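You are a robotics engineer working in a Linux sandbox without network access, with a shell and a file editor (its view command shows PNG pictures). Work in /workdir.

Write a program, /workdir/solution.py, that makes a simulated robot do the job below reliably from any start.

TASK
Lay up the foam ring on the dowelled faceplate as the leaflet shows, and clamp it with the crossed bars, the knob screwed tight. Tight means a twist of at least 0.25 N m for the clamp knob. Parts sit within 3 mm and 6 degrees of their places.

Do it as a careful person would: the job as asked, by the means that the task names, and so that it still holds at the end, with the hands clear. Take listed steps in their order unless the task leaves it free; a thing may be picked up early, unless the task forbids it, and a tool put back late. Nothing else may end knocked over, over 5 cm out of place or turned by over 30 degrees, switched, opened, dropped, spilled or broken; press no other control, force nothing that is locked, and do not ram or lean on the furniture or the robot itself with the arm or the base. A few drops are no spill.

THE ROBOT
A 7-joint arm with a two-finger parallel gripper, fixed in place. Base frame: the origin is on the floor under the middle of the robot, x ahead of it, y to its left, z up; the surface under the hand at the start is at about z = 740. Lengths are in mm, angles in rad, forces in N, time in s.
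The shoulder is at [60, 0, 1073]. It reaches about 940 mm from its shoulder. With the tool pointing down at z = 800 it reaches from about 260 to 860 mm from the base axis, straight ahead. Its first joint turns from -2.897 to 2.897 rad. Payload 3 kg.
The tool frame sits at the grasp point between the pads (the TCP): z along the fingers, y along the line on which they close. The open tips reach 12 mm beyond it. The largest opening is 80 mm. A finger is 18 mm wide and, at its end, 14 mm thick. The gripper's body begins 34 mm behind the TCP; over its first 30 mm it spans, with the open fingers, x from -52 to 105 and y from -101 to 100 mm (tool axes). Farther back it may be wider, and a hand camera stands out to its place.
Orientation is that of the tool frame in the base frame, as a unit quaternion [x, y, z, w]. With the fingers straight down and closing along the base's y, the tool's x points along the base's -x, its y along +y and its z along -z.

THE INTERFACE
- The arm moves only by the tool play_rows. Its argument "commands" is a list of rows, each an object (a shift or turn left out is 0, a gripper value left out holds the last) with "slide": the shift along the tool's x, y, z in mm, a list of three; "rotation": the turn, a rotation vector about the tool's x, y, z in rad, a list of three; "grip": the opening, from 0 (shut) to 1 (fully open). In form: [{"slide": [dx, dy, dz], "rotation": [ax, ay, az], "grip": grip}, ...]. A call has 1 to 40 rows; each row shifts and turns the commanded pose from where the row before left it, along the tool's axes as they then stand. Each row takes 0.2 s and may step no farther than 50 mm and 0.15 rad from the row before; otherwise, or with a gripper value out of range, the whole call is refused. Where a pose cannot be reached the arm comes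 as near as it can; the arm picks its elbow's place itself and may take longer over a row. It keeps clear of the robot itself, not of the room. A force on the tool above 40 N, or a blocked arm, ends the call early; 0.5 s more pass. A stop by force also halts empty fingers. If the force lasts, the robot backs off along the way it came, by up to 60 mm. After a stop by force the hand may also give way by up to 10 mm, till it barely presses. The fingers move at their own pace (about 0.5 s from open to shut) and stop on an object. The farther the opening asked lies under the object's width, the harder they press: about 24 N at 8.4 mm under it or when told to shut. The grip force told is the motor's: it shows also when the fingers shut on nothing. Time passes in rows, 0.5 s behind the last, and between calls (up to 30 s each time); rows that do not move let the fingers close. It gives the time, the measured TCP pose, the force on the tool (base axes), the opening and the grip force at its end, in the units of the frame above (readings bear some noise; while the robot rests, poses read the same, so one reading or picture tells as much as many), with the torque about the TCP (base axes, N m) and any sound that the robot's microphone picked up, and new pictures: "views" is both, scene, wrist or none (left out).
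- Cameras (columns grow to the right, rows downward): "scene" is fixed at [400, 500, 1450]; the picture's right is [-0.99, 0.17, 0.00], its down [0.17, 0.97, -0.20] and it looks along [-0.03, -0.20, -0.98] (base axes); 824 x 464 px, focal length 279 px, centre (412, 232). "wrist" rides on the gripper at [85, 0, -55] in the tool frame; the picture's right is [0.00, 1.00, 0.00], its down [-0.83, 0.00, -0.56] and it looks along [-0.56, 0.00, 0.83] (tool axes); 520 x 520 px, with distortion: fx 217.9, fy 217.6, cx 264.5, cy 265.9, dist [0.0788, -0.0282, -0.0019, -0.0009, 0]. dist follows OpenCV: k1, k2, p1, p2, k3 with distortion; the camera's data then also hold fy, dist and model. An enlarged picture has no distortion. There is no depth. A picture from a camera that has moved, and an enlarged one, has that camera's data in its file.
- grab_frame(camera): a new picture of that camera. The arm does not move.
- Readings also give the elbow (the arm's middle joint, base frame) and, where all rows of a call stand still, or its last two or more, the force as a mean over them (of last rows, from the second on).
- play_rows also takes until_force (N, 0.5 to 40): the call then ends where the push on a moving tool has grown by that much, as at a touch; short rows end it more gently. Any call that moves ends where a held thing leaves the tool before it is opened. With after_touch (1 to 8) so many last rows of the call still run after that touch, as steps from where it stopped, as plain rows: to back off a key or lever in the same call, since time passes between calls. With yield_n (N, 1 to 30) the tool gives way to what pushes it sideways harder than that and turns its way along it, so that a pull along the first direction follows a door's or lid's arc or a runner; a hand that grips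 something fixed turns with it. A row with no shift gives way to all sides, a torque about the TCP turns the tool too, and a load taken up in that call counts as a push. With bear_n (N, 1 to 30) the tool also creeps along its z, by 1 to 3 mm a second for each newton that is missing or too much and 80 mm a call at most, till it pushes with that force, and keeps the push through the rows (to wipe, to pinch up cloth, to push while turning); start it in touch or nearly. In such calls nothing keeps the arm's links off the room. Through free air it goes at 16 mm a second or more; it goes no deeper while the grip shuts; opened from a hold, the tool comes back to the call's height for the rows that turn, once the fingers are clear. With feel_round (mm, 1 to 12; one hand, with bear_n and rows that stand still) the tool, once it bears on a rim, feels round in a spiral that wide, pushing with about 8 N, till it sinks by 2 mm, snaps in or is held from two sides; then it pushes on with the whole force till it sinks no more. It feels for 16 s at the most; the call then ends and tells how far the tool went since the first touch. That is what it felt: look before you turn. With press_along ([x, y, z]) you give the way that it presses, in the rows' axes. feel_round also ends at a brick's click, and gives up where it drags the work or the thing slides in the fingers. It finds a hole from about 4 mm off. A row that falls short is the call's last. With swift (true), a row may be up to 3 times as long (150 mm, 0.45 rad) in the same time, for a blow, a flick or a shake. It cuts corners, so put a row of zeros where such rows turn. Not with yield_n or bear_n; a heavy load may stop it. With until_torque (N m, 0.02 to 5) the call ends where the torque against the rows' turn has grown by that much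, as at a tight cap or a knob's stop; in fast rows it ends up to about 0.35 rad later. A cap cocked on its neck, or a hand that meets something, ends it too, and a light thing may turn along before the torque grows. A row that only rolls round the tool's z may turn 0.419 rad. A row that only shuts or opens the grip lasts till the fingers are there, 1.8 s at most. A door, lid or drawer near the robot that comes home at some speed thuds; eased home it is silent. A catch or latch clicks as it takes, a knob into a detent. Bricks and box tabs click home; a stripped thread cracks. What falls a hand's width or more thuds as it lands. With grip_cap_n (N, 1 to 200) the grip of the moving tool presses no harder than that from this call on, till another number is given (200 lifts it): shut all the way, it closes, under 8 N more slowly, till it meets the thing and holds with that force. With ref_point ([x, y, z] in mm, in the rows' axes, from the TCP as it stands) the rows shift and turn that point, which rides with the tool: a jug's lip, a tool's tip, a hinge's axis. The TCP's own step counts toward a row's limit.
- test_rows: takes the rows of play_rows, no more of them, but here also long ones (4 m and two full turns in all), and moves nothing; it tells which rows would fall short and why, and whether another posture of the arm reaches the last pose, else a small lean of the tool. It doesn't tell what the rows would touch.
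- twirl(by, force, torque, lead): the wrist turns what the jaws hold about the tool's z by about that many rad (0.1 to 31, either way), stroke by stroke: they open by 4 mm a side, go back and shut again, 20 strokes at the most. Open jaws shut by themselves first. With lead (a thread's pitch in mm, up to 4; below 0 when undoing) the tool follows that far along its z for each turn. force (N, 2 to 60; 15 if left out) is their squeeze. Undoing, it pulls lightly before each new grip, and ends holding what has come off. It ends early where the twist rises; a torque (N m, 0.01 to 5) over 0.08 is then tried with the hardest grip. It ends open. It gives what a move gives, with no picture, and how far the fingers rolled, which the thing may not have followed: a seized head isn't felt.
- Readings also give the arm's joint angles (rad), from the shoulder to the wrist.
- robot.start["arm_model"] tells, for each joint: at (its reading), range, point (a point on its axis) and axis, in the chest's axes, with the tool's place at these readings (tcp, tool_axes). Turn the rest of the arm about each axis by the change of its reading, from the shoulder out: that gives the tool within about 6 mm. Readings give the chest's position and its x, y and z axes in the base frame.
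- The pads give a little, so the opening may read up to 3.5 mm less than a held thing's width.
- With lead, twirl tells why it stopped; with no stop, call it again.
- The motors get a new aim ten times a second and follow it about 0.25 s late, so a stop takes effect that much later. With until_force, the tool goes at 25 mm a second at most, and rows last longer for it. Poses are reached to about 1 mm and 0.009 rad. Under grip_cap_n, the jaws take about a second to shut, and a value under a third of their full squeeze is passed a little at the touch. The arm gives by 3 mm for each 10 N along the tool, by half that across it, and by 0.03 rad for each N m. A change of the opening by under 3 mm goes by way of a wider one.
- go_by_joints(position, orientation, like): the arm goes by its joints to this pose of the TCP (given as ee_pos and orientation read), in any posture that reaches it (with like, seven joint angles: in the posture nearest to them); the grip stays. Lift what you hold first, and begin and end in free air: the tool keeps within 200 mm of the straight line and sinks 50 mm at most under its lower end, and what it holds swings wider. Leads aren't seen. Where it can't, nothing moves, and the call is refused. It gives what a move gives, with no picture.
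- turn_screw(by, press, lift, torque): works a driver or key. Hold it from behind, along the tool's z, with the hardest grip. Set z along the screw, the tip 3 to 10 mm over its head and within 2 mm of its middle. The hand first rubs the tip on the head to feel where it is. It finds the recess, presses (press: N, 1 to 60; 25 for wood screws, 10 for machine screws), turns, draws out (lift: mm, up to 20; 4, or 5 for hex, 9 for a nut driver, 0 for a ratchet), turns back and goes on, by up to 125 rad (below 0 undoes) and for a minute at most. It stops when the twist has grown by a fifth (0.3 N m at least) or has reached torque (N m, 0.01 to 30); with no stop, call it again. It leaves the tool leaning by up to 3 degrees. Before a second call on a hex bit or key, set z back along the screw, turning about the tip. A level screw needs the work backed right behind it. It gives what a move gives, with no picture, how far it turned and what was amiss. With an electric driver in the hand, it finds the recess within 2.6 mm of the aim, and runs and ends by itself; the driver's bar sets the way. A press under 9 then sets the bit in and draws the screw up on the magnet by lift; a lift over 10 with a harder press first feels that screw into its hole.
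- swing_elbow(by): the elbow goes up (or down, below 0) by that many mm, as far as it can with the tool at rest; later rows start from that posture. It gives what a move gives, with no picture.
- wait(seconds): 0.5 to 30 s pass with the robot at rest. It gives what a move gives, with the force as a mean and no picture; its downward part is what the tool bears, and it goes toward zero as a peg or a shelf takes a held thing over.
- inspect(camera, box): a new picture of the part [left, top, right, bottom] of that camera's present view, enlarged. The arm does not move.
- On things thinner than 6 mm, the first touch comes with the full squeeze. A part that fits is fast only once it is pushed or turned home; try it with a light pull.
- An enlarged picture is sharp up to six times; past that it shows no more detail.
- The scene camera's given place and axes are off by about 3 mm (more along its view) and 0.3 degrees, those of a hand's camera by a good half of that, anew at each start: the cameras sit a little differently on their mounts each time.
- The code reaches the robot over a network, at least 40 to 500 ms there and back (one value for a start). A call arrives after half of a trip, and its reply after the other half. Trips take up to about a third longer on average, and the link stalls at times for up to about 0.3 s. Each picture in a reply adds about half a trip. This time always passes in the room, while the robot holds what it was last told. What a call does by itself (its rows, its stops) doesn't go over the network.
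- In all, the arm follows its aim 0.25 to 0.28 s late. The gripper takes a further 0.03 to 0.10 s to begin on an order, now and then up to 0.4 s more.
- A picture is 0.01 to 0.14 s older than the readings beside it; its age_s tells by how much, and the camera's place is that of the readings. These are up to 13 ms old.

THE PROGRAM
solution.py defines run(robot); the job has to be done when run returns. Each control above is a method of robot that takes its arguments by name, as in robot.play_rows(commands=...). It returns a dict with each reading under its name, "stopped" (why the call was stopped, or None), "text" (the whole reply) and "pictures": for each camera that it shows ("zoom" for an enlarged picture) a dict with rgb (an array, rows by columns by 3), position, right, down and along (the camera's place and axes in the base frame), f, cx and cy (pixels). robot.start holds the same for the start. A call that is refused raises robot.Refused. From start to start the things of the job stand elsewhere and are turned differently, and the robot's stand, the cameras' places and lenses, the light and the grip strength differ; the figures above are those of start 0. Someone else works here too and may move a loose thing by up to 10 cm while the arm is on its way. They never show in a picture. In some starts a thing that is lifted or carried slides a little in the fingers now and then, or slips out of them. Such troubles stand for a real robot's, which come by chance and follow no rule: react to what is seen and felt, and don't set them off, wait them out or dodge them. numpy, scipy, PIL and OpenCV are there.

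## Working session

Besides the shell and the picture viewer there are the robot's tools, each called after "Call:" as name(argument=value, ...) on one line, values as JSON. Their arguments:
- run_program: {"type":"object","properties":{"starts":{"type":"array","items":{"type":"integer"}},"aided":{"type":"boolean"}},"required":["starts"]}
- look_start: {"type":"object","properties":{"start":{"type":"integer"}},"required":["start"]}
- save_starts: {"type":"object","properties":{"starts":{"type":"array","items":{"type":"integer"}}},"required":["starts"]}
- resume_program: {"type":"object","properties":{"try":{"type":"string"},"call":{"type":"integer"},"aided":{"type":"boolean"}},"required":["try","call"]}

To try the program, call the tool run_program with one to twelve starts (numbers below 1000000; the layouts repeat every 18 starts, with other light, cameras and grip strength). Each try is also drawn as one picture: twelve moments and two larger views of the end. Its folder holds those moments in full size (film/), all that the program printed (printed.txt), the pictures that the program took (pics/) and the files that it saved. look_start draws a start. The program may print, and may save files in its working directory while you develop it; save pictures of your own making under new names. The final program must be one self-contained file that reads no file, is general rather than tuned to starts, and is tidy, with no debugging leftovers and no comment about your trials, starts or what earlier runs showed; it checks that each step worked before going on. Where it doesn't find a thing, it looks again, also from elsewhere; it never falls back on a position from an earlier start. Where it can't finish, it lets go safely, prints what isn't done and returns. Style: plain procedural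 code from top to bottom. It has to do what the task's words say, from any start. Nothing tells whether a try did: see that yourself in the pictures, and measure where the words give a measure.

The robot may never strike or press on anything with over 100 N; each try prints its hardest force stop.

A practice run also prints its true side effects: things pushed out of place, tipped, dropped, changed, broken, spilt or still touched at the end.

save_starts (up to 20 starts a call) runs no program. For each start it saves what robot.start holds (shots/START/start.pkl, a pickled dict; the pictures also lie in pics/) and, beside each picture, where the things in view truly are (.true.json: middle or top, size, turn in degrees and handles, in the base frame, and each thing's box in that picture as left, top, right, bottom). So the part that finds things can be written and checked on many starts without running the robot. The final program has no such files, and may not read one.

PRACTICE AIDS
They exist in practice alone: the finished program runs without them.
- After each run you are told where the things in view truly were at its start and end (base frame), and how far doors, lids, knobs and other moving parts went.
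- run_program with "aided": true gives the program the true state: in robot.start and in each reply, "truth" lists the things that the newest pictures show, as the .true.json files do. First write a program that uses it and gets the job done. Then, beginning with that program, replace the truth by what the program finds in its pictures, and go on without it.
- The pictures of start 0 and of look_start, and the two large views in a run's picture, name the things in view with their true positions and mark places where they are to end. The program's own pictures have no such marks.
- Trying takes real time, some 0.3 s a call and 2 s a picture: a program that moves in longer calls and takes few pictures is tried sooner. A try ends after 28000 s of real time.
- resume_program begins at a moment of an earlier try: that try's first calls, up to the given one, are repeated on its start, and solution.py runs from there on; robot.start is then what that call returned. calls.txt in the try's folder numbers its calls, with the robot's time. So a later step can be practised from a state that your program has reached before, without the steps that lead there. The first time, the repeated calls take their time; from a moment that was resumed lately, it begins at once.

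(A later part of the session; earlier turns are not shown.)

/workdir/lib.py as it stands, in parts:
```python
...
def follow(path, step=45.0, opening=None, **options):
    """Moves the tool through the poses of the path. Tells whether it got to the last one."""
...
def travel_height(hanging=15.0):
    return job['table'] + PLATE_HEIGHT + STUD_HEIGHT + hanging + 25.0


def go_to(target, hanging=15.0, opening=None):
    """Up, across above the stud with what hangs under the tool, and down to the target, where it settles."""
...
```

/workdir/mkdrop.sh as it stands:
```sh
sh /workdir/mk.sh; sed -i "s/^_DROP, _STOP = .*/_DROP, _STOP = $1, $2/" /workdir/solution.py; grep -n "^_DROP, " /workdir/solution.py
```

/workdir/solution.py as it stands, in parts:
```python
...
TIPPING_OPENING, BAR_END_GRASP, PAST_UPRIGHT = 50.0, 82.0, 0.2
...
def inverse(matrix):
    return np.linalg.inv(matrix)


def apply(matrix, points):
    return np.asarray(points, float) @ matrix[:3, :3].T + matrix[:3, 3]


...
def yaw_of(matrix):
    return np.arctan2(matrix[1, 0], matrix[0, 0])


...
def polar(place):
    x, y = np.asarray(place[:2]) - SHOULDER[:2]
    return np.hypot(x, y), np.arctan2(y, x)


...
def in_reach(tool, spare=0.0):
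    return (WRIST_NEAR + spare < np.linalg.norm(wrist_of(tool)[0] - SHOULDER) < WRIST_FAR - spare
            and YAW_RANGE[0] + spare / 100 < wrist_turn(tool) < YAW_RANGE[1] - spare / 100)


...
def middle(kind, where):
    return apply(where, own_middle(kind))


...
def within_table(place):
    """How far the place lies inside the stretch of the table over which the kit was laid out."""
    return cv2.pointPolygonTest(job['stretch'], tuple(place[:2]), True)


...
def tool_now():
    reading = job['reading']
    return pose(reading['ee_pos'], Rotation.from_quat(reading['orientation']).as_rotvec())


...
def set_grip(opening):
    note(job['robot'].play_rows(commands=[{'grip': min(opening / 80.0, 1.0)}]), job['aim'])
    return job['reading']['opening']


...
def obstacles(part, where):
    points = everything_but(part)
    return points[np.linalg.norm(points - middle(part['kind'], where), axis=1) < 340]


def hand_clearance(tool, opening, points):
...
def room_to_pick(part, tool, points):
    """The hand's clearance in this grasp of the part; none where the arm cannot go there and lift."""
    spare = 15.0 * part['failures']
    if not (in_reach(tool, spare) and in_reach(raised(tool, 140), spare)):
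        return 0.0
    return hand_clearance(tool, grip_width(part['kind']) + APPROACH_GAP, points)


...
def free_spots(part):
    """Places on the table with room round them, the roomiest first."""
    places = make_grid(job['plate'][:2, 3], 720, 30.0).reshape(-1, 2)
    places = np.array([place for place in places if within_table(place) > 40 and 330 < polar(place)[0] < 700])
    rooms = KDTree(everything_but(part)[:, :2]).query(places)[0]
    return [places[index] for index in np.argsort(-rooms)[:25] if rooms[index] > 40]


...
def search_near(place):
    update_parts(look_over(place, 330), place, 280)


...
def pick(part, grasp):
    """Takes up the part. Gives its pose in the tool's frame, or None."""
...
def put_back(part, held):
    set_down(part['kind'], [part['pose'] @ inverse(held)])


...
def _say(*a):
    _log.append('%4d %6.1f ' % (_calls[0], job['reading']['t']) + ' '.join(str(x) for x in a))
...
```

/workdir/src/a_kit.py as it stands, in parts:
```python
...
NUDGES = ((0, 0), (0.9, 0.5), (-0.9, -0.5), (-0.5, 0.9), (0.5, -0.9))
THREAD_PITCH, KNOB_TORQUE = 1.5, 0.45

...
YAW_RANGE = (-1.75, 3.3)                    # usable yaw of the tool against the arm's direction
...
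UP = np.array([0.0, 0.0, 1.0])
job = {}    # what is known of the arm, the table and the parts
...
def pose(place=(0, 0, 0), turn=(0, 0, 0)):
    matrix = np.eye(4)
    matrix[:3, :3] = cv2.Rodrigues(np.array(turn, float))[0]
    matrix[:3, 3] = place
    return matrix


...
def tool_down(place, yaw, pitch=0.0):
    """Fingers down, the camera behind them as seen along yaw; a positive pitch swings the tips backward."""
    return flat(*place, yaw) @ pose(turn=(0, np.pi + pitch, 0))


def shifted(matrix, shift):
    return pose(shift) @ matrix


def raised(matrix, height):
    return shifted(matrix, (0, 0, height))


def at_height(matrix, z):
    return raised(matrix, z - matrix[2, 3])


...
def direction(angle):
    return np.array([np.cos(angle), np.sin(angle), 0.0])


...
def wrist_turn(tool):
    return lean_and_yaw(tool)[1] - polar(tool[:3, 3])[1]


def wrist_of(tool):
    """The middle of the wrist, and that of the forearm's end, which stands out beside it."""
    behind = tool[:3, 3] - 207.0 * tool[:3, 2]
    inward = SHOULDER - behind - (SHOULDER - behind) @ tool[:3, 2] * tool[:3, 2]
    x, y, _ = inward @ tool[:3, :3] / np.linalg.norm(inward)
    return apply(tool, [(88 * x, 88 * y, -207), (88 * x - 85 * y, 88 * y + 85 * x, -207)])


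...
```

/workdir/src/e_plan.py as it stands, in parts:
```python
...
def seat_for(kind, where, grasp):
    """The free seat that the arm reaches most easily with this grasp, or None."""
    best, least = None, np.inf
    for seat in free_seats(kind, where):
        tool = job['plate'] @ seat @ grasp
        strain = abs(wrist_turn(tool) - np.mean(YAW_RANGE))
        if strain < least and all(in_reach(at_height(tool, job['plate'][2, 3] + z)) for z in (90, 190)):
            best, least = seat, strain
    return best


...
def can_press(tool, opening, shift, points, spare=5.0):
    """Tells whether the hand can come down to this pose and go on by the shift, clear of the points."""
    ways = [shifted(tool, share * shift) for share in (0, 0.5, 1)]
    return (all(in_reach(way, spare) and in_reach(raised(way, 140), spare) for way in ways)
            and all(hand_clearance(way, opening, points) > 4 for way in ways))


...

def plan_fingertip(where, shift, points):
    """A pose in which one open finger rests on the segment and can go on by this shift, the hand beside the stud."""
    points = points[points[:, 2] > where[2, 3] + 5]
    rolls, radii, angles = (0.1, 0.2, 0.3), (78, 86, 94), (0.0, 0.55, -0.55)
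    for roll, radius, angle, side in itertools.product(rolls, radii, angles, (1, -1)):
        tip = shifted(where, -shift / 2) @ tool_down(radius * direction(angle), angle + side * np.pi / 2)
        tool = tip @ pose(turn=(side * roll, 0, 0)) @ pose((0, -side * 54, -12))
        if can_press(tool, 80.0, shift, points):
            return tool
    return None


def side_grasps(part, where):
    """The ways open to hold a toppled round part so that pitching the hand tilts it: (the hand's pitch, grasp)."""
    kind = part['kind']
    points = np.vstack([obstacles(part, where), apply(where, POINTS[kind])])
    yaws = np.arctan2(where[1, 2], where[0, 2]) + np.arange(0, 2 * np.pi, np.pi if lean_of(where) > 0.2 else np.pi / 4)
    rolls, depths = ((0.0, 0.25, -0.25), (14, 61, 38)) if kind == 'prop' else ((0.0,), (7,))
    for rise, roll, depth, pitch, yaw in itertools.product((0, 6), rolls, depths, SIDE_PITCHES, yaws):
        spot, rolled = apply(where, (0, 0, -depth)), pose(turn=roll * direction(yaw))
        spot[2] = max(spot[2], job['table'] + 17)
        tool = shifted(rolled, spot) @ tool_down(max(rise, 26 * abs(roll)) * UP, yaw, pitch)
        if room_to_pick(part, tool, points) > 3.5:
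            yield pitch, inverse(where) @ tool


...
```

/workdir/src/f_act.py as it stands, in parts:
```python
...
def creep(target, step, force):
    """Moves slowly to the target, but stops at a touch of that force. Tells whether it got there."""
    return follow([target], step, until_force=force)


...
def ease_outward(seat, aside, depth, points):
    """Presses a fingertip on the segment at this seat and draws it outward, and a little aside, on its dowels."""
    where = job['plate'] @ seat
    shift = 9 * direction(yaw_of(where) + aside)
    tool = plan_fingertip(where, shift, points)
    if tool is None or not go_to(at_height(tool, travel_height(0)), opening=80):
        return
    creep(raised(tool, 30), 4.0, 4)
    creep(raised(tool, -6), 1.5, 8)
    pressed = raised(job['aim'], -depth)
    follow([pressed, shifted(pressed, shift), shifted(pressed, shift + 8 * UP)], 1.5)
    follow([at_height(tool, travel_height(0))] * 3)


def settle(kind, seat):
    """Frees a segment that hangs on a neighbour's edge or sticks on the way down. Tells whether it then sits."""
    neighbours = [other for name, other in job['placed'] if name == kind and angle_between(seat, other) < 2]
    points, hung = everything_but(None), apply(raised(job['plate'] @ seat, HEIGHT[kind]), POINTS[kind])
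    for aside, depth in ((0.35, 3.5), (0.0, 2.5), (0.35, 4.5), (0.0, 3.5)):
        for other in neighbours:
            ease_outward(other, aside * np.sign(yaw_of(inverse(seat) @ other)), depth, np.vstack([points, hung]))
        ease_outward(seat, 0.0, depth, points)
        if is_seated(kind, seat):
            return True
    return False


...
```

```bash
cd /workdir; ls runs | tail -12; grep -n -B60 "SETTLE" runs/036*/log.txt | grep -v "VIEW" | cut -c1-210 | tail -130
```

```text
033_start110
033_start111
033_start112
033_start113
033_start114
033_start115
033_start116
034_start108
035_start114
036_start0
036_start13
036_start6
runs/036_start0/log.txt-141- 128  299.0   fit fit_held green met 1.00 [ 0.87  1.41 -0.28] [-0.26  0.17  0.05] at [363.91 200.79 892.73]
runs/036_start0/log.txt-142- 128  299.0   fit plate_in_place plate met 0.81 [-0.16 -0.25  0.  ] [0.   0.   0.05] at [420.33 259.19 761.52]
runs/036_start0/log.txt-143- 129  300.8 creep True z 882.4 err [-0.9   0.32 -0.59] rot [1.71 2.05 5.3 ] F [0.0, 0.3, -0.7]
runs/036_start0/log.txt-144- 130  301.9 creep True z 879.4 err [0.1  0.02 0.41] rot [1.71 2.05 5.3 ] F [-1.1, 0.9, -1.3]
runs/036_start0/log.txt-145- 131  302.8 creep True z 877.4 err [-0.1  -0.18  0.41] rot [ 1.73  2.   -3.62] F [0.0, 1.1, -0.4]
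runs/036_start0/log.txt-146- 132  305.1 creep True z 867.6 err [-0.6   0.12 -0.39] rot [-8.41 -6.78 -3.61] F [-0.5, 0.5, -0.5]
runs/036_start0/log.txt-147- 133  307.5 creep True z 852.0 err [-0.08 -0.65 -0.49] rot [1.71 2.05 5.3 ] F [0.2, 0.0, -0.4]
runs/036_start0/log.txt-148- 133  307.5 lower_onto_pins True entry 874.0 z 852.0 err [ 0.6   0.02 68.01] rot [1.71 2.05 5.3 ] F [0.2, 0.0, -0.4]
runs/036_start0/log.txt-149- 134  308.6 set_grip 54.5 -> 54.8
runs/036_start0/log.txt-151- 137  311.1   fit plate_in_place plate met 0.93 [0.24 0.09 0.  ] [0.   0.   0.05] at [420.73 259.52 761.52]
runs/036_start0/log.txt-152- 137  311.1   fit seen_on_seat green met 0.90 [-0.2  -0.05  0.45] [ 0.77 -0.05 -0.01] at [364.6  203.65 786.97]
runs/036_start0/log.txt-153- 140  324.0 creep True z 834.8 err [ 0.29 -0.14  0.95] rot [ 2.57  0.52 -6.22] F [-0.2, 0.7, 0.2]
runs/036_start0/log.txt-154- 141  329.3 creep False z 804.9 err [-0.81 -0.64  7.05] rot [-3.39  1.26  2.9 ] F [0.0, -0.6, 0.1]
runs/036_start0/log.txt-155- 143  334.8 PROVOKE inward
runs/036_start0/log.txt-156- 143  334.8 do_step green True ==========
runs/036_start0/log.txt-158- 146  340.3   fit look_closely green met 0.97 [-0.22  0.06  0.  ] [0.   0.   0.03] at [553.35 541.02 765.52]
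runs/036_start0/log.txt-159- 147  342.6 creep True z 784.1 err [-0.28 -0.2  -0.42] rot [ 0.04  4.   -2.61] F [-0.4, 1.2, 0.2]
runs/036_start0/log.txt-160- 148  344.8 creep True z 765.9 err [-0.58 -0.1   0.38] rot [ 0.04  4.   -2.61] F [0.2, -0.1, -0.6]
runs/036_start0/log.txt-161- 149  346.1 creep True z 762.3 err [-0.68 -0.2  -0.22] rot [ 0.04  4.   -0.61] F [-0.5, -0.3, -0.9]
runs/036_start0/log.txt-162- 150  347.7 set_grip 0.0 -> 47.6
runs/036_start0/log.txt-164- 151  347.7   fit first_hold green met 0.99 [-0.19  0.15 -0.  ] [-0.    0.   -0.04] at [553.2  541.02 765.52]
runs/036_start0/log.txt-165- 151  347.7   fit fit_held green met 0.99 [ 0.02 -0.08 -0.15] [-0.16  0.15  0.07] at [553.28 541.04 765.37]
runs/036_start0/log.txt-166- 151  347.7 first_hold misjudged [-0.08  0.02  0.15]
runs/036_start0/log.txt-167- 151  347.7 pick green True lean 0.00 turn -0.86 r 737
runs/036_start0/log.txt-169- 154  353.2   fit fit_held green met 0.98 [ 0.57 -0.2  -0.24] [-0.14  0.01 -0.07] at [477.83 315.35 892.65]
runs/036_start0/log.txt-170- 154  353.2   fit plate_in_place plate met 0.82 [-0.17  0.06  0.  ] [0.   0.   0.06] at [420.32 259.5  761.52]
runs/036_start0/log.txt-171- 155  354.9 creep True z 881.8 err [ 0.31  0.05 -0.44] rot [ 3.89 -2.15  3.13] F [-0.8, 0.4, -0.4]
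runs/036_start0/log.txt-172- 156  356.1 creep True z 878.3 err [0.51 0.25 0.06] rot [-3.5   0.91 -3.95] F [0.3, -0.6, -0.8]
runs/036_start0/log.txt-173- 157  357.0 creep True z 876.4 err [ 0.11 -0.05  0.16] rot [ 4.66 -0.3  -3.18] F [0.3, -0.8, -0.2]
runs/036_start0/log.txt-174- 158  359.3 creep True z 867.1 err [ 0.01 -0.05 -0.14] rot [-3.5   0.91 -1.33] F [-0.3, 0.2, 0.6]
runs/036_start0/log.txt-175- 159  361.6 creep True z 852.8 err [0.69 0.23 0.06] rot [-3.5   0.91  4.97] F [-0.7, -0.1, -0.1]
runs/036_start0/log.txt-176- 159  361.6 lower_onto_pins True entry 873.2 z 852.8 err [ 0.01 -0.45 69.56] rot [-3.5   0.91  4.97] F [-0.7, -0.1, -0.1]
runs/036_start0/log.txt-177- 160  362.7 set_grip 54.5 -> 54.6
runs/036_start0/log.txt-179- 163  365.2   fit plate_in_place plate met 0.90 [-0.28  0.07  0.  ] [ 0.    0.   -0.02] at [420.22 259.51 761.52]
runs/036_start0/log.txt-180- 163  365.2   fit seen_on_seat green met 0.32 [ 0.19 -0.27  0.15] [ 0.73 -0.04 -0.11] at [476.82 315.33 786.67]
runs/036_start0/log.txt-181- 163  365.2 seen_on_seat UNSEEN
runs/036_start0/log.txt-183- 166  370.7   fit plate_in_place plate met 0.87 [-0.12 -0.13  0.  ] [ 0.    0.   -0.17] at [420.37 259.3  761.52]
runs/036_start0/log.txt-184- 166  370.7   fit seen_on_seat green met 0.42 [-1.38 -0.39  1.06] [-0.5  0.9  0.5] at [475.79 314.14 787.58]
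runs/036_start0/log.txt-185- 166  370.7 seen_on_seat UNSEEN
runs/036_start0/log.txt-187- 168  376.1   fit plate_in_place plate met 0.91 [-0.16 -0.22  0.  ] [0.   0.   0.02] at [420.33 259.21 761.52]
runs/036_start0/log.txt-188- 168  376.1   fit seen_on_seat green met 0.35 [-0.73 -0.41 -0.67] [ 0.55 -0.42  0.42] at [476.27 314.59 785.85]
runs/036_start0/log.txt-189- 168  376.1 seen_on_seat UNSEEN
runs/036_start0/log.txt-190- 168  376.1 is_seated NOT SEATED
runs/036_start0/log.txt-191- 170  385.8 creep True z 833.9 err [-0.41  0.98  0.05] rot [ 1.19 -1.63 -4.57] F [0.5, 0.0, 0.6]
runs/036_start0/log.txt-192- 171  391.5 creep False z 804.2 err [0.59 0.28 6.35] rot [ 6.69  0.75 -2.61] F [0.1, 0.2, 0.7]
runs/036_start0/log.txt-193- 176  409.4 creep True z 835.4 err [1.35 1.17 1.55] rot [ 5.28  1.93 -0.32] F [-0.1, 0.6, -0.3]
runs/036_start0/log.txt-194- 177  415.2 creep False z 804.3 err [1.65 2.07 6.45] rot [-6.24 -7.05 -2.85] F [-0.5, -0.2, 0.1]
runs/036_start0/log.txt-195- 182  430.6 creep True z 834.1 err [ 0.1  -0.07  0.25] rot [-1.94  1.27 -3.51] F [0.0, -0.2, -0.4]
runs/036_start0/log.txt-196- 183  436.4 creep False z 804.6 err [1.6  1.43 6.75] rot [-3.63 -2.57  0.76] F [-0.3, -0.4, 1.5]
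runs/036_start0/log.txt-198- 186  441.9   fit plate_in_place plate met 0.92 [-0.37 -0.05  0.  ] [ 0.    0.   -0.04] at [420.13 259.39 761.52]
runs/036_start0/log.txt-199- 186  441.9   fit seen_on_seat green met 0.92 [0.6  0.19 0.24] [-0.02  0.53 -0.26] at [476.78 315.95 786.76]
runs/036_start0/log.txt:200: 186  441.9 settle SETTLE True
--
runs/036_start13/log.txt-241- 207  410.2 creep True z 877.2 err [ 0.65 -0.07  0.28] rot [-6.01 -0.1  -3.46] F [-0.1, 0.3, 0.0]
runs/036_start13/log.txt-242- 208  411.1 creep True z 875.2 err [0.15 0.33 0.28] rot [-0.38  2.8   4.44] F [0.2, -0.1, -0.4]
runs/036_start13/log.txt-243- 209  413.3 creep True z 864.9 err [-0.95 -0.47 -1.02] rot [-0.38  2.8   4.44] F [0.0, 0.5, -0.1]
runs/036_start13/log.txt-244- 210  415.5 creep True z 852.3 err [ 0.13 -0.55 -0.12] rot [ 6.16 -0.23 -5.45] F [0.1, 0.8, -0.1]
runs/036_start13/log.txt-245- 210  415.5 lower_onto_pins True entry 871.9 z 852.3 err [-0.55  0.13 45.38] rot [ 6.16 -0.23 -5.45] F [0.1, 0.8, -0.1]
runs/036_start13/log.txt-246- 211  416.6 set_grip 50.5 -> 49.9
runs/036_start13/log.txt-248- 214  419.5   fit plate_in_place plate met 0.84 [0.02 0.18 0.  ] [ 0.    0.   -0.08] at [360.91 375.51 761.5 ]
runs/036_start13/log.txt-249- 214  419.5   fit seen_on_seat cream met 0.32 [-0.7   0.04 -0.17] [ 1.65 -1.36  0.03] at [415.27 321.24 811.33]
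runs/036_start13/log.txt-250- 214  419.5 seen_on_seat UNSEEN
runs/036_start13/log.txt-252- 217  423.7   fit plate_in_place plate met 0.81 [-0.16  0.03  0.  ] [ 0.  0. -0.] at [360.89 375.27 761.5 ]
runs/036_start13/log.txt-253- 217  423.7   fit seen_on_seat cream met 0.46 [-0.34  2.64 -2.09] [-0.12 -0.25  0.57] at [417.36 322.83 809.41]
runs/036_start13/log.txt-254- 217  423.7 seen_on_seat UNSEEN
runs/036_start13/log.txt-256- 219  429.3   fit plate_in_place plate met 0.82 [-0.12 -0.04  0.  ] [ 0.   0.  -0.1] at [360.97 375.25 761.5 ]
runs/036_start13/log.txt-257- 219  429.3   fit seen_on_seat cream met 0.36 [0.43 1.79 3.83] [ 0.97 -0.12 -0.08] at [417.3  321.69 815.33]
runs/036_start13/log.txt-258- 219  429.3 seen_on_seat UNSEEN
runs/036_start13/log.txt-259- 219  429.3 is_seated NOT SEATED
runs/036_start13/log.txt-260- 221  435.8 creep True z 858.3 err [-0.07  1.16 -0.53] rot [ 1.76 -0.26 -4.46] F [-0.2, -0.1, 0.3]
runs/036_start13/log.txt-261- 222  441.2 creep False z 829.4 err [-0.87  0.06  6.57] rot [-3.15  3.82 -1.87] F [0.2, 0.3, 0.1]
runs/036_start13/log.txt-262- 227  455.3 creep True z 857.7 err [ 0.6  -0.3  -1.13] rot [ 2.42 -5.13  1.66] F [-0.2, -0.7, 0.1]
runs/036_start13/log.txt-263- 228  457.4 creep False z 851.0 err [ 0.8  -0.4  28.17] rot [2.25 5.73 3.12] F [-0.4, -1.0, 2.5]
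runs/036_start13/log.txt-265- 231  462.6   fit plate_in_place plate met 0.85 [-0.09  0.08  0.  ] [ 0.  0. -0.] at [360.9  375.36 761.5 ]
runs/036_start13/log.txt-266- 231  462.6   fit seen_on_seat cream met 0.26 [ 0.19  0.07 -1.15] [0.15 0.73 0.14] at [415.92 320.64 810.35]
runs/036_start13/log.txt-267- 231  462.6 seen_on_seat UNSEEN
runs/036_start13/log.txt-269- 234  466.9   fit plate_in_place plate met 0.82 [-0.21 -0.05  0.  ] [0.   0.   0.09] at [360.91 375.18 761.5 ]
runs/036_start13/log.txt-270- 234  466.9   fit seen_on_seat cream met 0.47 [-0.34  2.43 -2.24] [-1.18 -0.09  0.68] at [417.21 322.68 809.27]
runs/036_start13/log.txt-271- 234  466.9 seen_on_seat UNSEEN
runs/036_start13/log.txt-273- 236  472.5   fit plate_in_place plate met 0.85 [ 0.01 -0.13  0.  ] [ 0.    0.   -0.04] at [361.12 375.28 761.5 ]
runs/036_start13/log.txt-274- 236  472.5   fit seen_on_seat cream met 0.39 [0.35 2.41 2.52] [ 0.29 -0.2  -0.23] at [417.69 322.18 814.03]
runs/036_start13/log.txt-275- 236  472.5 seen_on_seat UNSEEN
runs/036_start13/log.txt-276- 236  472.5 is_seated NOT SEATED
runs/036_start13/log.txt-277- 238  479.0 creep True z 858.3 err [-0.79 -0.04 -0.53] rot [-2.74 -0.67 -2.78] F [-0.8, 0.5, -0.1]
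runs/036_start13/log.txt-278- 239  484.3 creep False z 829.1 err [0.11 0.06 6.27] rot [-2.38  5.67 -1.78] F [-1.5, -1.1, 1.5]
runs/036_start13/log.txt-279- 244  497.9 creep True z 859.3 err [1.   1.2  0.47] rot [ 3.18  3.73 -1.25] F [-0.1, -0.4, 0.9]
runs/036_start13/log.txt-280- 245  500.1 creep False z 851.0 err [ 0.5   0.3  28.17] rot [ 4.3   6.25 -3.15] F [-0.3, -0.4, 1.8]
runs/036_start13/log.txt-282- 248  505.1   fit plate_in_place plate met 0.83 [-0.06  0.31  0.  ] [ 0.    0.   -0.08] at [360.77 375.54 761.5 ]
runs/036_start13/log.txt-283- 248  505.1   fit seen_on_seat cream met 0.27 [0.87 0.4  0.87] [-0.3  -1.65  0.62] at [416.64 320.39 812.37]
runs/036_start13/log.txt-284- 248  505.1 seen_on_seat UNSEEN
runs/036_start13/log.txt-286- 251  509.4   fit plate_in_place plate met 0.81 [-0.35 -0.02  0.  ] [ 0.    0.   -0.08] at [360.79 375.1  761.5 ]
runs/036_start13/log.txt-287- 251  509.4   fit seen_on_seat cream met 0.53 [-0.55  2.3  -0.78] [-0.92 -0.1   0.78] at [416.97 322.74 810.73]
runs/036_start13/log.txt-288- 251  509.4 seen_on_seat UNSEEN
runs/036_start13/log.txt-290- 253  514.7   fit plate_in_place plate met 0.83 [-0.08 -0.12  0.  ] [0.   0.   0.01] at [361.05 375.23 761.5 ]
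runs/036_start13/log.txt-291- 253  514.7   fit seen_on_seat cream met 0.33 [0.36 2.3  1.63] [ 0.21 -0.03  0.07] at [417.62 322.09 813.13]
runs/036_start13/log.txt-292- 253  514.7 seen_on_seat UNSEEN
runs/036_start13/log.txt-293- 253  514.7 is_seated NOT SEATED
runs/036_start13/log.txt-294- 255  521.2 creep True z 860.1 err [0.33 0.56 1.27] rot [ 1.03 -2.01 -6.39] F [-0.1, -0.5, -0.3]
runs/036_start13/log.txt-295- 256  527.1 creep False z 829.6 err [-0.77 -0.64  6.77] rot [-2.27  0.98  4.37] F [-1.2, -0.3, 2.2]
runs/036_start13/log.txt-296- 261  541.1 creep True z 859.4 err [-0.2  -0.6   0.57] rot [ 1.06 -1.58 -2.98] F [0.3, 0.6, -0.3]
runs/036_start13/log.txt-297- 262  546.6 creep False z 829.6 err [ 0.1  -0.4   6.77] rot [ 2.57 -0.52  5.97] F [-1.4, -0.8, 1.2]
runs/036_start13/log.txt-299- 265  551.9   fit plate_in_place plate met 0.86 [0.14 0.29 0.  ] [0.   0.   0.03] at [360.92 375.67 761.5 ]
runs/036_start13/log.txt-300- 265  551.9   fit seen_on_seat cream met 0.93 [0.55 0.58 1.02] [-0.58  0.23 -0.04] at [416.54 320.74 812.52]
runs/036_start13/log.txt:301: 265  551.9 settle SETTLE True
```

```bash
cd /workdir; python3 - <<'EOF'
p='src/e_plan.py'; s=open(p).read()
old=s[s.index('def plan_fingertip'):s.index('def side_grasps')]
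new='''def fingertip_poses(where, shift, points):
    """For each finger, a pose in which it rests on the segment and can go on by this shift, the open hand beside the stud."""
    points, tools = points[points[:, 2] > where[2, 3] + 5], []
    for side in (1, -1):
        for roll, radius, angle in itertools.product((0.1, 0.2, 0.3), (78, 86, 94), (0.0, 0.55, -0.55)):
            tip = shifted(where, -shift / 2) @ tool_down(radius * direction(angle), angle + side * np.pi / 2)
            tool = tip @ pose(turn=(side * roll, 0, 0)) @ pose((0, -side * 54, -12))
            if can_press(tool, 80.0, shift, points):
                tools.append(tool)
                break
    return sorted(tools, key=wrist_strain)


'''
new=new.replace('''"""For each finger, a pose in which it rests on the segment and can go on by this shift, the open hand beside the stud."""''','''"""For each open finger, a pose in which it rests on the segment and can go on by this shift, clear of the stud."""''')
s=s.replace(old,new)
s=s.replace('''        strain = abs(wrist_turn(tool) - np.mean(YAW_RANGE))
''','''        strain = wrist_strain(tool)
''')
open(p,'w').write(s)
p='src/a_kit.py'; s=open(p).read()
s=s.replace('''def wrist_of(tool):''','''def wrist_strain(tool):
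    return abs(wrist_turn(tool) - np.mean(YAW_RANGE))


def wrist_of(tool):''')
s=s.replace('''THREAD_PITCH, KNOB_TORQUE''','''# How far aside, and pressing how deep, a segment is drawn on its dowels to free its neighbour, try by try.
EASINGS = ((0.35, 4.5), (0.0, 3.5), (0.7, 4.5), (0.35, 3.5), (0.0, 4.5), (0.35, 5.5))
THREAD_PITCH, KNOB_TORQUE''')
open(p,'w').write(s)
p='src/f_act.py'; s=open(p).read()
s=s.replace('''    tool = plan_fingertip(where, shift, points)
    if tool is None or not go_to(at_height(tool, travel_height(0)), opening=80):
        return
    creep(raised(tool, 30), 4.0, 4)
    creep(raised(tool, -6), 1.5, 8)
    pressed = raised(job['aim'], -depth)
    follow([pressed, shifted(pressed, shift), shifted(pressed, shift + 8 * UP)], 1.5)
    follow([at_height(tool, travel_height(0))] * 3)
''','''    for tool in fingertip_poses(where, shift, points):
        if go_to(at_height(tool, travel_height(0)), opening=80):
            creep(raised(tool, 30), 4.0, 4)
            creep(raised(tool, -6), 1.5, 8)
            pressed = raised(job['aim'], -depth)
            follow([pressed, shifted(pressed, shift), shifted(pressed, shift + 8 * UP)], 1.5)
            follow([at_height(tool, travel_height(0))] * 3)
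            return
''')
s=s.replace("for aside, depth in ((0.35, 3.5), (0.0, 2.5), (0.35, 4.5), (0.0, 3.5)):","for aside, depth in EASINGS:")
open(p,'w').write(s)
EOF
sh mkdrop.sh "[]" 99; python3 lint.py; cat h5.py; cat mkfirst.sh
```

```text
1864:_DROP, _STOP = [], 99
unused []
1785 lines
from h3 import *
import collections
C=collections.Counter()
def new(kind,seat,side,hung):
    where=job['plate']@seat
    points = np.vstack([everything_but(None)] + [apply(raised(job['plate'] @ hung, 25), POINTS[kind])])
    shift=9*where[:3,:3]@direction(-side*0.35)
    t=plan_fingertip(where,shift,points)
    if t is not None:
        o=inverse(where)@t
        tips=apply(o,[(0,54,12),(0,-54,12)]); tips=tips[np.argsort(np.hypot(*tips[:,:2].T))]
        C[kind,round(lean_of(t),1),tuple(np.round(tips[:,[0,2]]).ravel().astype(int).tolist()),int(abs(round(tips[0,1])))]+=1
    return t
test(new)
for k,v in sorted(C.items()): print(k,v)
sh /workdir/mkdrop.sh "$2" 99; sed -i "s/^_FIRST = None/_FIRST = '$1'/" /workdir/solution.py
```

```bash
cd /workdir; cat > hook_edge.py <<'EOF'

def _put_on_edge(part):
    kind, where = part['kind'], part['pose']
    points = obstacles(part, where)
    for pitch, end in itertools.product((0.0, 0.3, -0.3), (1, -1)):
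        for yaw in (yaw_of(where), yaw_of(where) + np.pi):
            tool = tool_down(apply(where, (end * BAR_END_GRASP, 0, -3.5)), yaw, pitch)
            if room_to_pick(part, tool, points) > 3.5:
                break
        else:
            continue
        break
    else:
        return 'no grasp'
    spots = free_spots(part)
    for spot, turn, sign in itertools.product(spots, (np.pi / 2, 1.0, 2.1, 0.5, 0, -0.7, 2.8), (1, -1)):
        yaw = polar(spot)[1] + turn
        way = np.cross(sign * direction(yaw), UP)
        centre = np.r_[spot, job['table']]
        foot = centre - 100 * way
        path = [pose(foot + (6 + 17 * np.sin(r)) * UP, sign * r * direction(yaw)) @ tool_down((0, 0, 182), yaw) for r in np.linspace(0, 1.0, 9)]
        pts = obstacles(part, pose(centre))
        if (all(within_table(centre + e * way) > 10 for e in (-100, 100)) and np.linalg.norm(pts[:, :2] - spot, axis=1).min(initial=999) > 125
                and all(in_reach(t, 25) and hand_clearance(t, 80, pts) > 4 for t in path)):
            break
    else:
        return 'no spot'
    if pick(part, inverse(where) @ tool) is None:
        return 'no pick'
    go_to(raised(path[0], 25), hanging=200)
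    follow(path, 8.0, until_force=15)
    job['carried'] = None
    set_grip(50); follow([shifted(tool_now(), -60 * tool_now()[:3, 2])], 12.0); follow([raised(job['aim'], 80)])
    follow([tool_down(job['aim'][:3, 3], yaw)])
    search_near(centre)
    return 'done'
_fetch = fetch
def fetch(kind):
    for _ in range(3):
        r = _fetch(kind)
        if r[0] is None: break
        put_back(r[0], r[2]); search_near(middle(kind, r[0]['pose']))
        parts = [p for p in job['parts'] if p['kind'] == kind]
        if parts: _say('PROVOKE edge', _put_on_edge(parts[0]))
    return _fetch(kind)
EOF
sh mkfirst.sh blue "[]"; cat hook_edge.py >> solution.py; python3 -c "import ast;ast.parse(open('/workdir/solution.py').read())"
```

```text
1864:_DROP, _STOP = [], 99
```

Call:
run_program(starts=[116,2,9])

```text
start 116: the program ran to its end; ended at 538 s after 186 calls; force stops 0; side effects: none; picture: runs/037_start116/film.png
truly, at the start (base frame, mm): green foam segment middle [366.0, 483.0, 752.0], turned -3.0 degrees; green foam segment middle [560.0, 585.0, 752.0], turned 4.0 degrees; green foam segment middle [312.0, -139.0, 752.0], turned 114.0 degrees; green foam segment middle [514.0, 126.0, 752.0], turned 175.0 degrees; cream foam segment middle [350.0, 580.0, 752.0], turned 2.0 degrees; cream foam segment middle [570.0, 680.0, 752.0], turned 2.0 degrees; cream foam segment middle [325.0, 126.0, 752.0], turned -177.0 degrees; cream foam segment middle [553.0, 31.0, 752.0], turned -177.0 degrees; pink foam segment middle [346.0, 668.0, 752.0], turned -3.0 degrees; pink foam segment middle [551.0, 486.0, 752.0], turned 4.0 degrees; pink foam segment middle [325.0, 17.0, 752.0], turned -170.0 degrees; pink foam segment middle [581.0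, -60.0, 752.0], turned -172.0 degrees; centre prop middle [590.0, 333.0, 777.0], turned -64.0 degrees; plain clamp bar middle [454.0, 788.0, 750.0], turned -13.0 degrees; blue clamp bar middle [460.0, -213.0, 750.0], turned -64.0 degrees; thick washer middle [640.0, 128.0, 745.0], turned 84.0 degrees
truly, at the end (base frame, mm): green foam segment middle [366.0, 483.0, 752.0], turned -3.0 degrees; green foam segment middle [560.0, 585.0, 752.0], turned 4.0 degrees; green foam segment middle [312.0, -139.0, 752.0], turned 114.0 degrees; green foam segment middle [514.0, 126.0, 752.0], turned 175.0 degrees; cream foam segment middle [350.0, 580.0, 752.0], turned 2.0 degrees; cream foam segment middle [570.0, 680.0, 752.0], turned 2.0 degrees; cream foam segment middle [325.0, 126.0, 752.0], turned -177.0 degrees; cream foam segment middle [553.0, 31.0, 752.0], turned -177.0 degrees; pink foam segment middle [346.0, 668.0, 752.0], turned -3.0 degrees; pink foam segment middle [551.0, 486.0, 752.0], turned 4.0 degrees; pink foam segment middle [325.0, 17.0, 752.0], turned -170.0 degrees; pink foam segment middle [581.0, -60.0, 752.0], turned -172.0 degrees; centre prop middle [590.0, 333.0, 777.0], turned -64.0 degrees; plain clamp bar middle [454.0, 788.0, 750.0], turned -13.0 degrees; blue clamp bar middle [610.0, -285.0, 750.0], turned -95.0 degrees; thick washer middle [640.0, 128.0, 745.0], turned 84.0 degrees
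recovered all blue 0.007210101618041135
cpu 235 views 50 placed 0

start 2: the program ran to its end; ended at 406 s after 135 calls; force stops 0; side effects: none; picture: runs/037_start2/film.png
truly, at the start (base frame, mm): green foam segment middle [598.0, 43.0, 752.0], turned -47.0 degrees; green foam segment middle [800.0, -58.0, 752.0], turned -46.0 degrees; green foam segment middle [234.0, -383.0, 752.0], turned 134.0 degrees; green foam segment middle [454.0, -353.0, 752.0], turned 134.0 degrees; cream foam segment middle [655.0, 124.0, 752.0], turned -44.0 degrees; cream foam segment middle [846.0, 30.0, 752.0], turned 140.0 degrees; cream foam segment middle [340.0, -222.0, 752.0], turned 132.0 degrees; cream foam segment middle [397.0, -418.0, 752.0], turned 135.0 degrees; pink foam segment middle [884.0, 257.0, 752.0], turned 140.0 degrees; pink foam segment middle [729.0, -126.0, 752.0], turned -47.0 degrees; pink foam segment middle [277.0, -288.0, 752.0], turned 136.0 degrees; pink foam segment middle [341.0, -621.0, 752.0], turned 19.0 degrees; centre prop middle [671.0, -287.0, 777.0], turned -141.0 degrees; plain clamp bar middle [842.0, 139.0, 750.0], turned -44.0 degrees; blue clamp bar middle [110.0, -474.0, 750.0], turned 95.0 degrees; thick washer middle [486.0, -531.0, 745.0], turned 17.0 degrees
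truly, at the end (base frame, mm): green foam segment middle [598.0, 43.0, 752.0], turned -47.0 degrees; green foam segment middle [800.0, -58.0, 752.0], turned -46.0 degrees; green foam segment middle [234.0, -383.0, 752.0], turned 134.0 degrees; green foam segment middle [454.0, -353.0, 752.0], turned 134.0 degrees; cream foam segment middle [655.0, 124.0, 752.0], turned -44.0 degrees; cream foam segment middle [846.0, 30.0, 752.0], turned 140.0 degrees; cream foam segment middle [340.0, -222.0, 752.0], turned 132.0 degrees; cream foam segment middle [397.0, -418.0, 752.0], turned 135.0 degrees; pink foam segment middle [884.0, 257.0, 752.0], turned 140.0 degrees; pink foam segment middle [729.0, -126.0, 752.0], turned -47.0 degrees; pink foam segment middle [277.0, -288.0, 752.0], turned 136.0 degrees; pink foam segment middle [341.0, -621.0, 752.0], turned 19.0 degrees; centre prop middle [671.0, -287.0, 777.0], turned -141.0 degrees; plain clamp bar middle [842.0, 139.0, 750.0], turned -44.0 degrees; blue clamp bar middle [43.0, -558.0, 750.0], turned 3.0 degrees; thick washer middle [486.0, -531.0, 745.0], turned 17.0 degrees
recovered all blue 0.005997101102267779
cpu 128 views 33 placed 0

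start 9: the program ran to its end; ended at 315 s after 109 calls; force stops 0; side effects: none; picture: runs/037_start9/film.png
truly, at the start (base frame, mm): green foam segment middle [327.0, 391.0, 752.0], turned 53.0 degrees; green foam segment middle [391.0, 578.0, 752.0], turned 43.0 degrees; green foam segment middle [736.0, -31.0, 752.0], turned -145.0 degrees; green foam segment middle [718.0, 251.0, 752.0], turned -136.0 degrees; cream foam segment middle [252.0, 468.0, 752.0], turned 51.0 degrees; cream foam segment middle [375.0, 685.0, 752.0], turned -132.0 degrees; cream foam segment middle [584.0, 139.0, 752.0], turned -136.0 degrees; cream foam segment middle [793.0, 189.0, 752.0], turned -128.0 degrees; pink foam segment middle [92.0, 666.0, 752.0], turned -165.0 degrees; pink foam segment middle [463.0, 517.0, 752.0], turned 57.0 degrees; pink foam segment middle [657.0, 75.0, 752.0], turned -132.0 degrees; pink foam segment middle [870.0, 107.0, 752.0], turned -115.0 degrees; centre prop middle [636.0, 472.0, 777.0], turned -124.0 degrees; plain clamp bar middle [222.0, 636.0, 750.0], turned 42.0 degrees; blue clamp bar middle [920.0, -38.0, 750.0], turned 73.0 degrees; thick washer middle [553.0, 583.0, 745.0], turned 36.0 degrees
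truly, at the end (base frame, mm): green foam segment middle [327.0, 391.0, 752.0], turned 53.0 degrees; green foam segment middle [736.0, -31.0, 752.0], turned -145.0 degrees; green foam segment middle [718.0, 251.0, 752.0], turned -136.0 degrees; cream foam segment middle [252.0, 468.0, 752.0], turned 51.0 degrees; cream foam segment middle [584.0, 139.0, 752.0], turned -136.0 degrees; cream foam segment middle [793.0, 189.0, 752.0], turned -128.0 degrees; pink foam segment middle [92.0, 666.0, 752.0], turned -165.0 degrees; pink foam segment middle [463.0, 517.0, 752.0], turned 57.0 degrees; pink foam segment middle [657.0, 75.0, 752.0], turned -132.0 degrees; pink foam segment middle [870.0, 107.0, 752.0], turned -115.0 degrees; centre prop middle [636.0, 472.0, 777.0], turned -124.0 degrees; plain clamp bar middle [222.0, 636.0, 750.0], turned 42.0 degrees; blue clamp bar middle [833.0, -78.0, 750.0], turned 66.0 degrees; thick washer middle [553.0, 583.0, 745.0], turned 36.0 degrees; clamp knob middle [699.0, 390.0, 754.0], turned -66.0 degrees
recovered all blue 0.0028033721990308957
cpu 70 views 28 placed 0
```

```bash
cd /workdir; for d in runs/037_*; do echo == $d; grep -E "PROVOKE|TIP|TURN OVER|FALLEN|GONE|SHORT|slide |HEARD|pick " $d/log.txt | cut -c1-170; done
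```

```text
== runs/037_start116
  28   65.1 pick blue True lean 0.00 turn 2.45 r 421
  37   82.0 find_parts FALLEN blue [(array([ 460.44, -213.62,  760.44]), 0.0, 0.87)]
  44  110.7 pick blue True lean 0.00 turn 2.39 r 390
  51  132.6 follow SHORT z 939.7 err [ -2.52   0.22 -31.05] rot [-0. -0. -0.] F [0.4, -0.5, -0.4] | None
  54  140.0 find_parts FALLEN blue [(array([ 501.56, -335.18,  757.44]), 1.57, 0.82)]
  54  140.0 PROVOKE edge done
  54  140.0 tip_over TIP False
  63  171.5 find_parts FALLEN blue [(array([ 501.6 , -328.85,  760.7 ]), 1.58, 0.87)]
  63  171.5 slide blue [ 0. 45.  0.] lean 0.00
  63  171.5 tip_over TIP False
  65  190.9 slide blue [17.22 41.57  0.  ] lean 0.00
  65  190.9 tip_over TIP False
  74  205.1 find_parts FALLEN blue [(array([ 504.65, -321.4 ,  760.43]), 1.58, 0.86)]
  74  205.1 slide blue [17.22 41.57  0.  ] lean 0.00
  74  205.1 tip_over TIP False
  76  224.7 slide blue [31.82 31.82  0.  ] lean 0.00
  76  224.7 tip_over TIP False
  85  239.4 slide blue [31.82 31.82  0.  ] lean 0.00
  90  249.7 find_parts FALLEN blue [(array([ 530.05, -298.22,  756.48]), 1.57, 0.88)]
  90  249.7 look_closely GONE blue
  90  249.7 tip_over TIP True
  90  249.7 tip_over TIP False
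  99  281.5 slide blue [10.61 10.61  0.  ] lean 0.00
 101  287.5 tip_over TIP True
 101  287.5 tip_over TIP False
 104  292.4 slide blue [13.86  5.74  0.  ] lean 0.00
 104  292.4 tip_over TIP False
 113  305.5 slide blue [13.86  5.74  0.  ] lean 0.00
 118  315.6 find_parts FALLEN blue [(array([ 535.23, -293.56,  757.44]), 1.57, 0.87)]
 118  315.6 look_closely GONE blue
 118  315.6 tip_over TIP True
 118  315.6 tip_over TIP False
 127  351.5 find_parts FALLEN blue [(array([ 543.14, -289.63,  757.44]), 1.57, 0.9)]
 127  351.5 slide blue [13.86  5.74  0.  ] lean 0.00
 127  351.5 tip_over TIP False
 136  390.3 slide blue [13.86  5.74  0.  ] lean 0.00
 138  396.2 tip_over TIP True
 138  396.2 tip_over TIP False
 148  412.4 find_parts FALLEN blue [(array([ 551.86, -284.67,  757.44]), 1.57, 0.89)]
 148  412.4 slide blue [13.86  5.74  0.  ] lean 0.00
 156  446.3 find_parts FALLEN blue [(array([ 558.81, -285.37,  757.44]), 1.57, 0.88)]
 156  446.3 tip_over TIP True
 156  446.3 tip_over TIP False
 165  479.1 slide blue [13.86  5.74  0.  ] lean 0.00
 173  496.0 find_parts FALLEN blue [(array([ 610.58, -285.89,  760.44]), 0.0, 0.94)]
 173  496.0 tip_over TIP True
 180  528.1 pick blue True lean 0.00 turn 1.90 r 606
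== runs/037_start2
  26   70.4 find_parts FALLEN blue [(array([ 118.83, -537.95,  760.75]), 0.0, 0.9)]
  26   70.4 look_closely GONE blue
  26   70.4 pick blue False lean 0.00 turn 3.12 r 435
  33  101.2 pick blue True lean 0.00 turn 3.11 r 499
  42  119.2 find_parts FALLEN blue [(array([ 119.59, -538.22,  760.75]), 0.0, 0.86)]
  49  147.0 pick blue True lean 0.00 turn 3.11 r 459
  58  174.7 find_parts FALLEN blue [(array([  50.56, -551.83,  760.75]), 0.0, 0.9)]
  58  174.7 PROVOKE edge done
  65  200.4 pick blue True lean 0.00 turn 1.57 r 550
  74  216.8 find_parts FALLEN blue [(array([  50.63, -552.58,  760.75]), 0.0, 0.91)]
  81  242.0 pick blue True lean 0.00 turn 1.50 r 553
  90  269.8 find_parts FALLEN blue [(array([  50.91, -555.4 ,  760.75]), 0.0, 0.81)]
  90  269.8 PROVOKE edge done
  97  294.9 pick blue True lean 0.00 turn 1.87 r 542
 106  311.2 find_parts FALLEN blue [(array([  50.21, -555.09,  760.75]), 0.0, 0.85)]
 113  338.3 pick blue True lean 0.00 turn 1.80 r 531
 122  366.1 find_parts FALLEN blue [(array([  44.78, -557.33,  760.75]), 0.0, 0.89)]
 122  366.1 PROVOKE edge done
 129  395.7 pick blue True lean 0.00 turn 1.58 r 556
== runs/037_start9
  30   91.6 slide blue [-64.67 -26.79   0.  ] lean 0.60
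  39  121.8 slide blue [-41.57 -17.22   0.  ] lean 0.20
  48  152.0 slide blue [-41.57 -17.22   0.  ] lean 0.20
  55  168.1 pick blue True lean 0.12 turn 1.19 r 791
  64  185.4 find_parts FALLEN blue [(array([832.13, -79.9 , 759.88]), 0.0, 0.9)]
  64  185.4 PROVOKE edge no spot
  71  211.8 pick blue True lean 0.12 turn 1.19 r 791
  80  229.7 find_parts FALLEN blue [(array([832.1 , -78.64, 759.88]), 0.0, 0.92)]
  80  229.7 PROVOKE edge no spot
  87  256.0 pick blue True lean 0.00 turn 1.20 r 789
  96  273.6 find_parts FALLEN blue [(array([831.82, -79.38, 759.88]), 0.0, 0.92)]
  96  273.6 PROVOKE edge no spot
 103  302.7 pick blue True lean 0.00 turn 1.20 r 789
```

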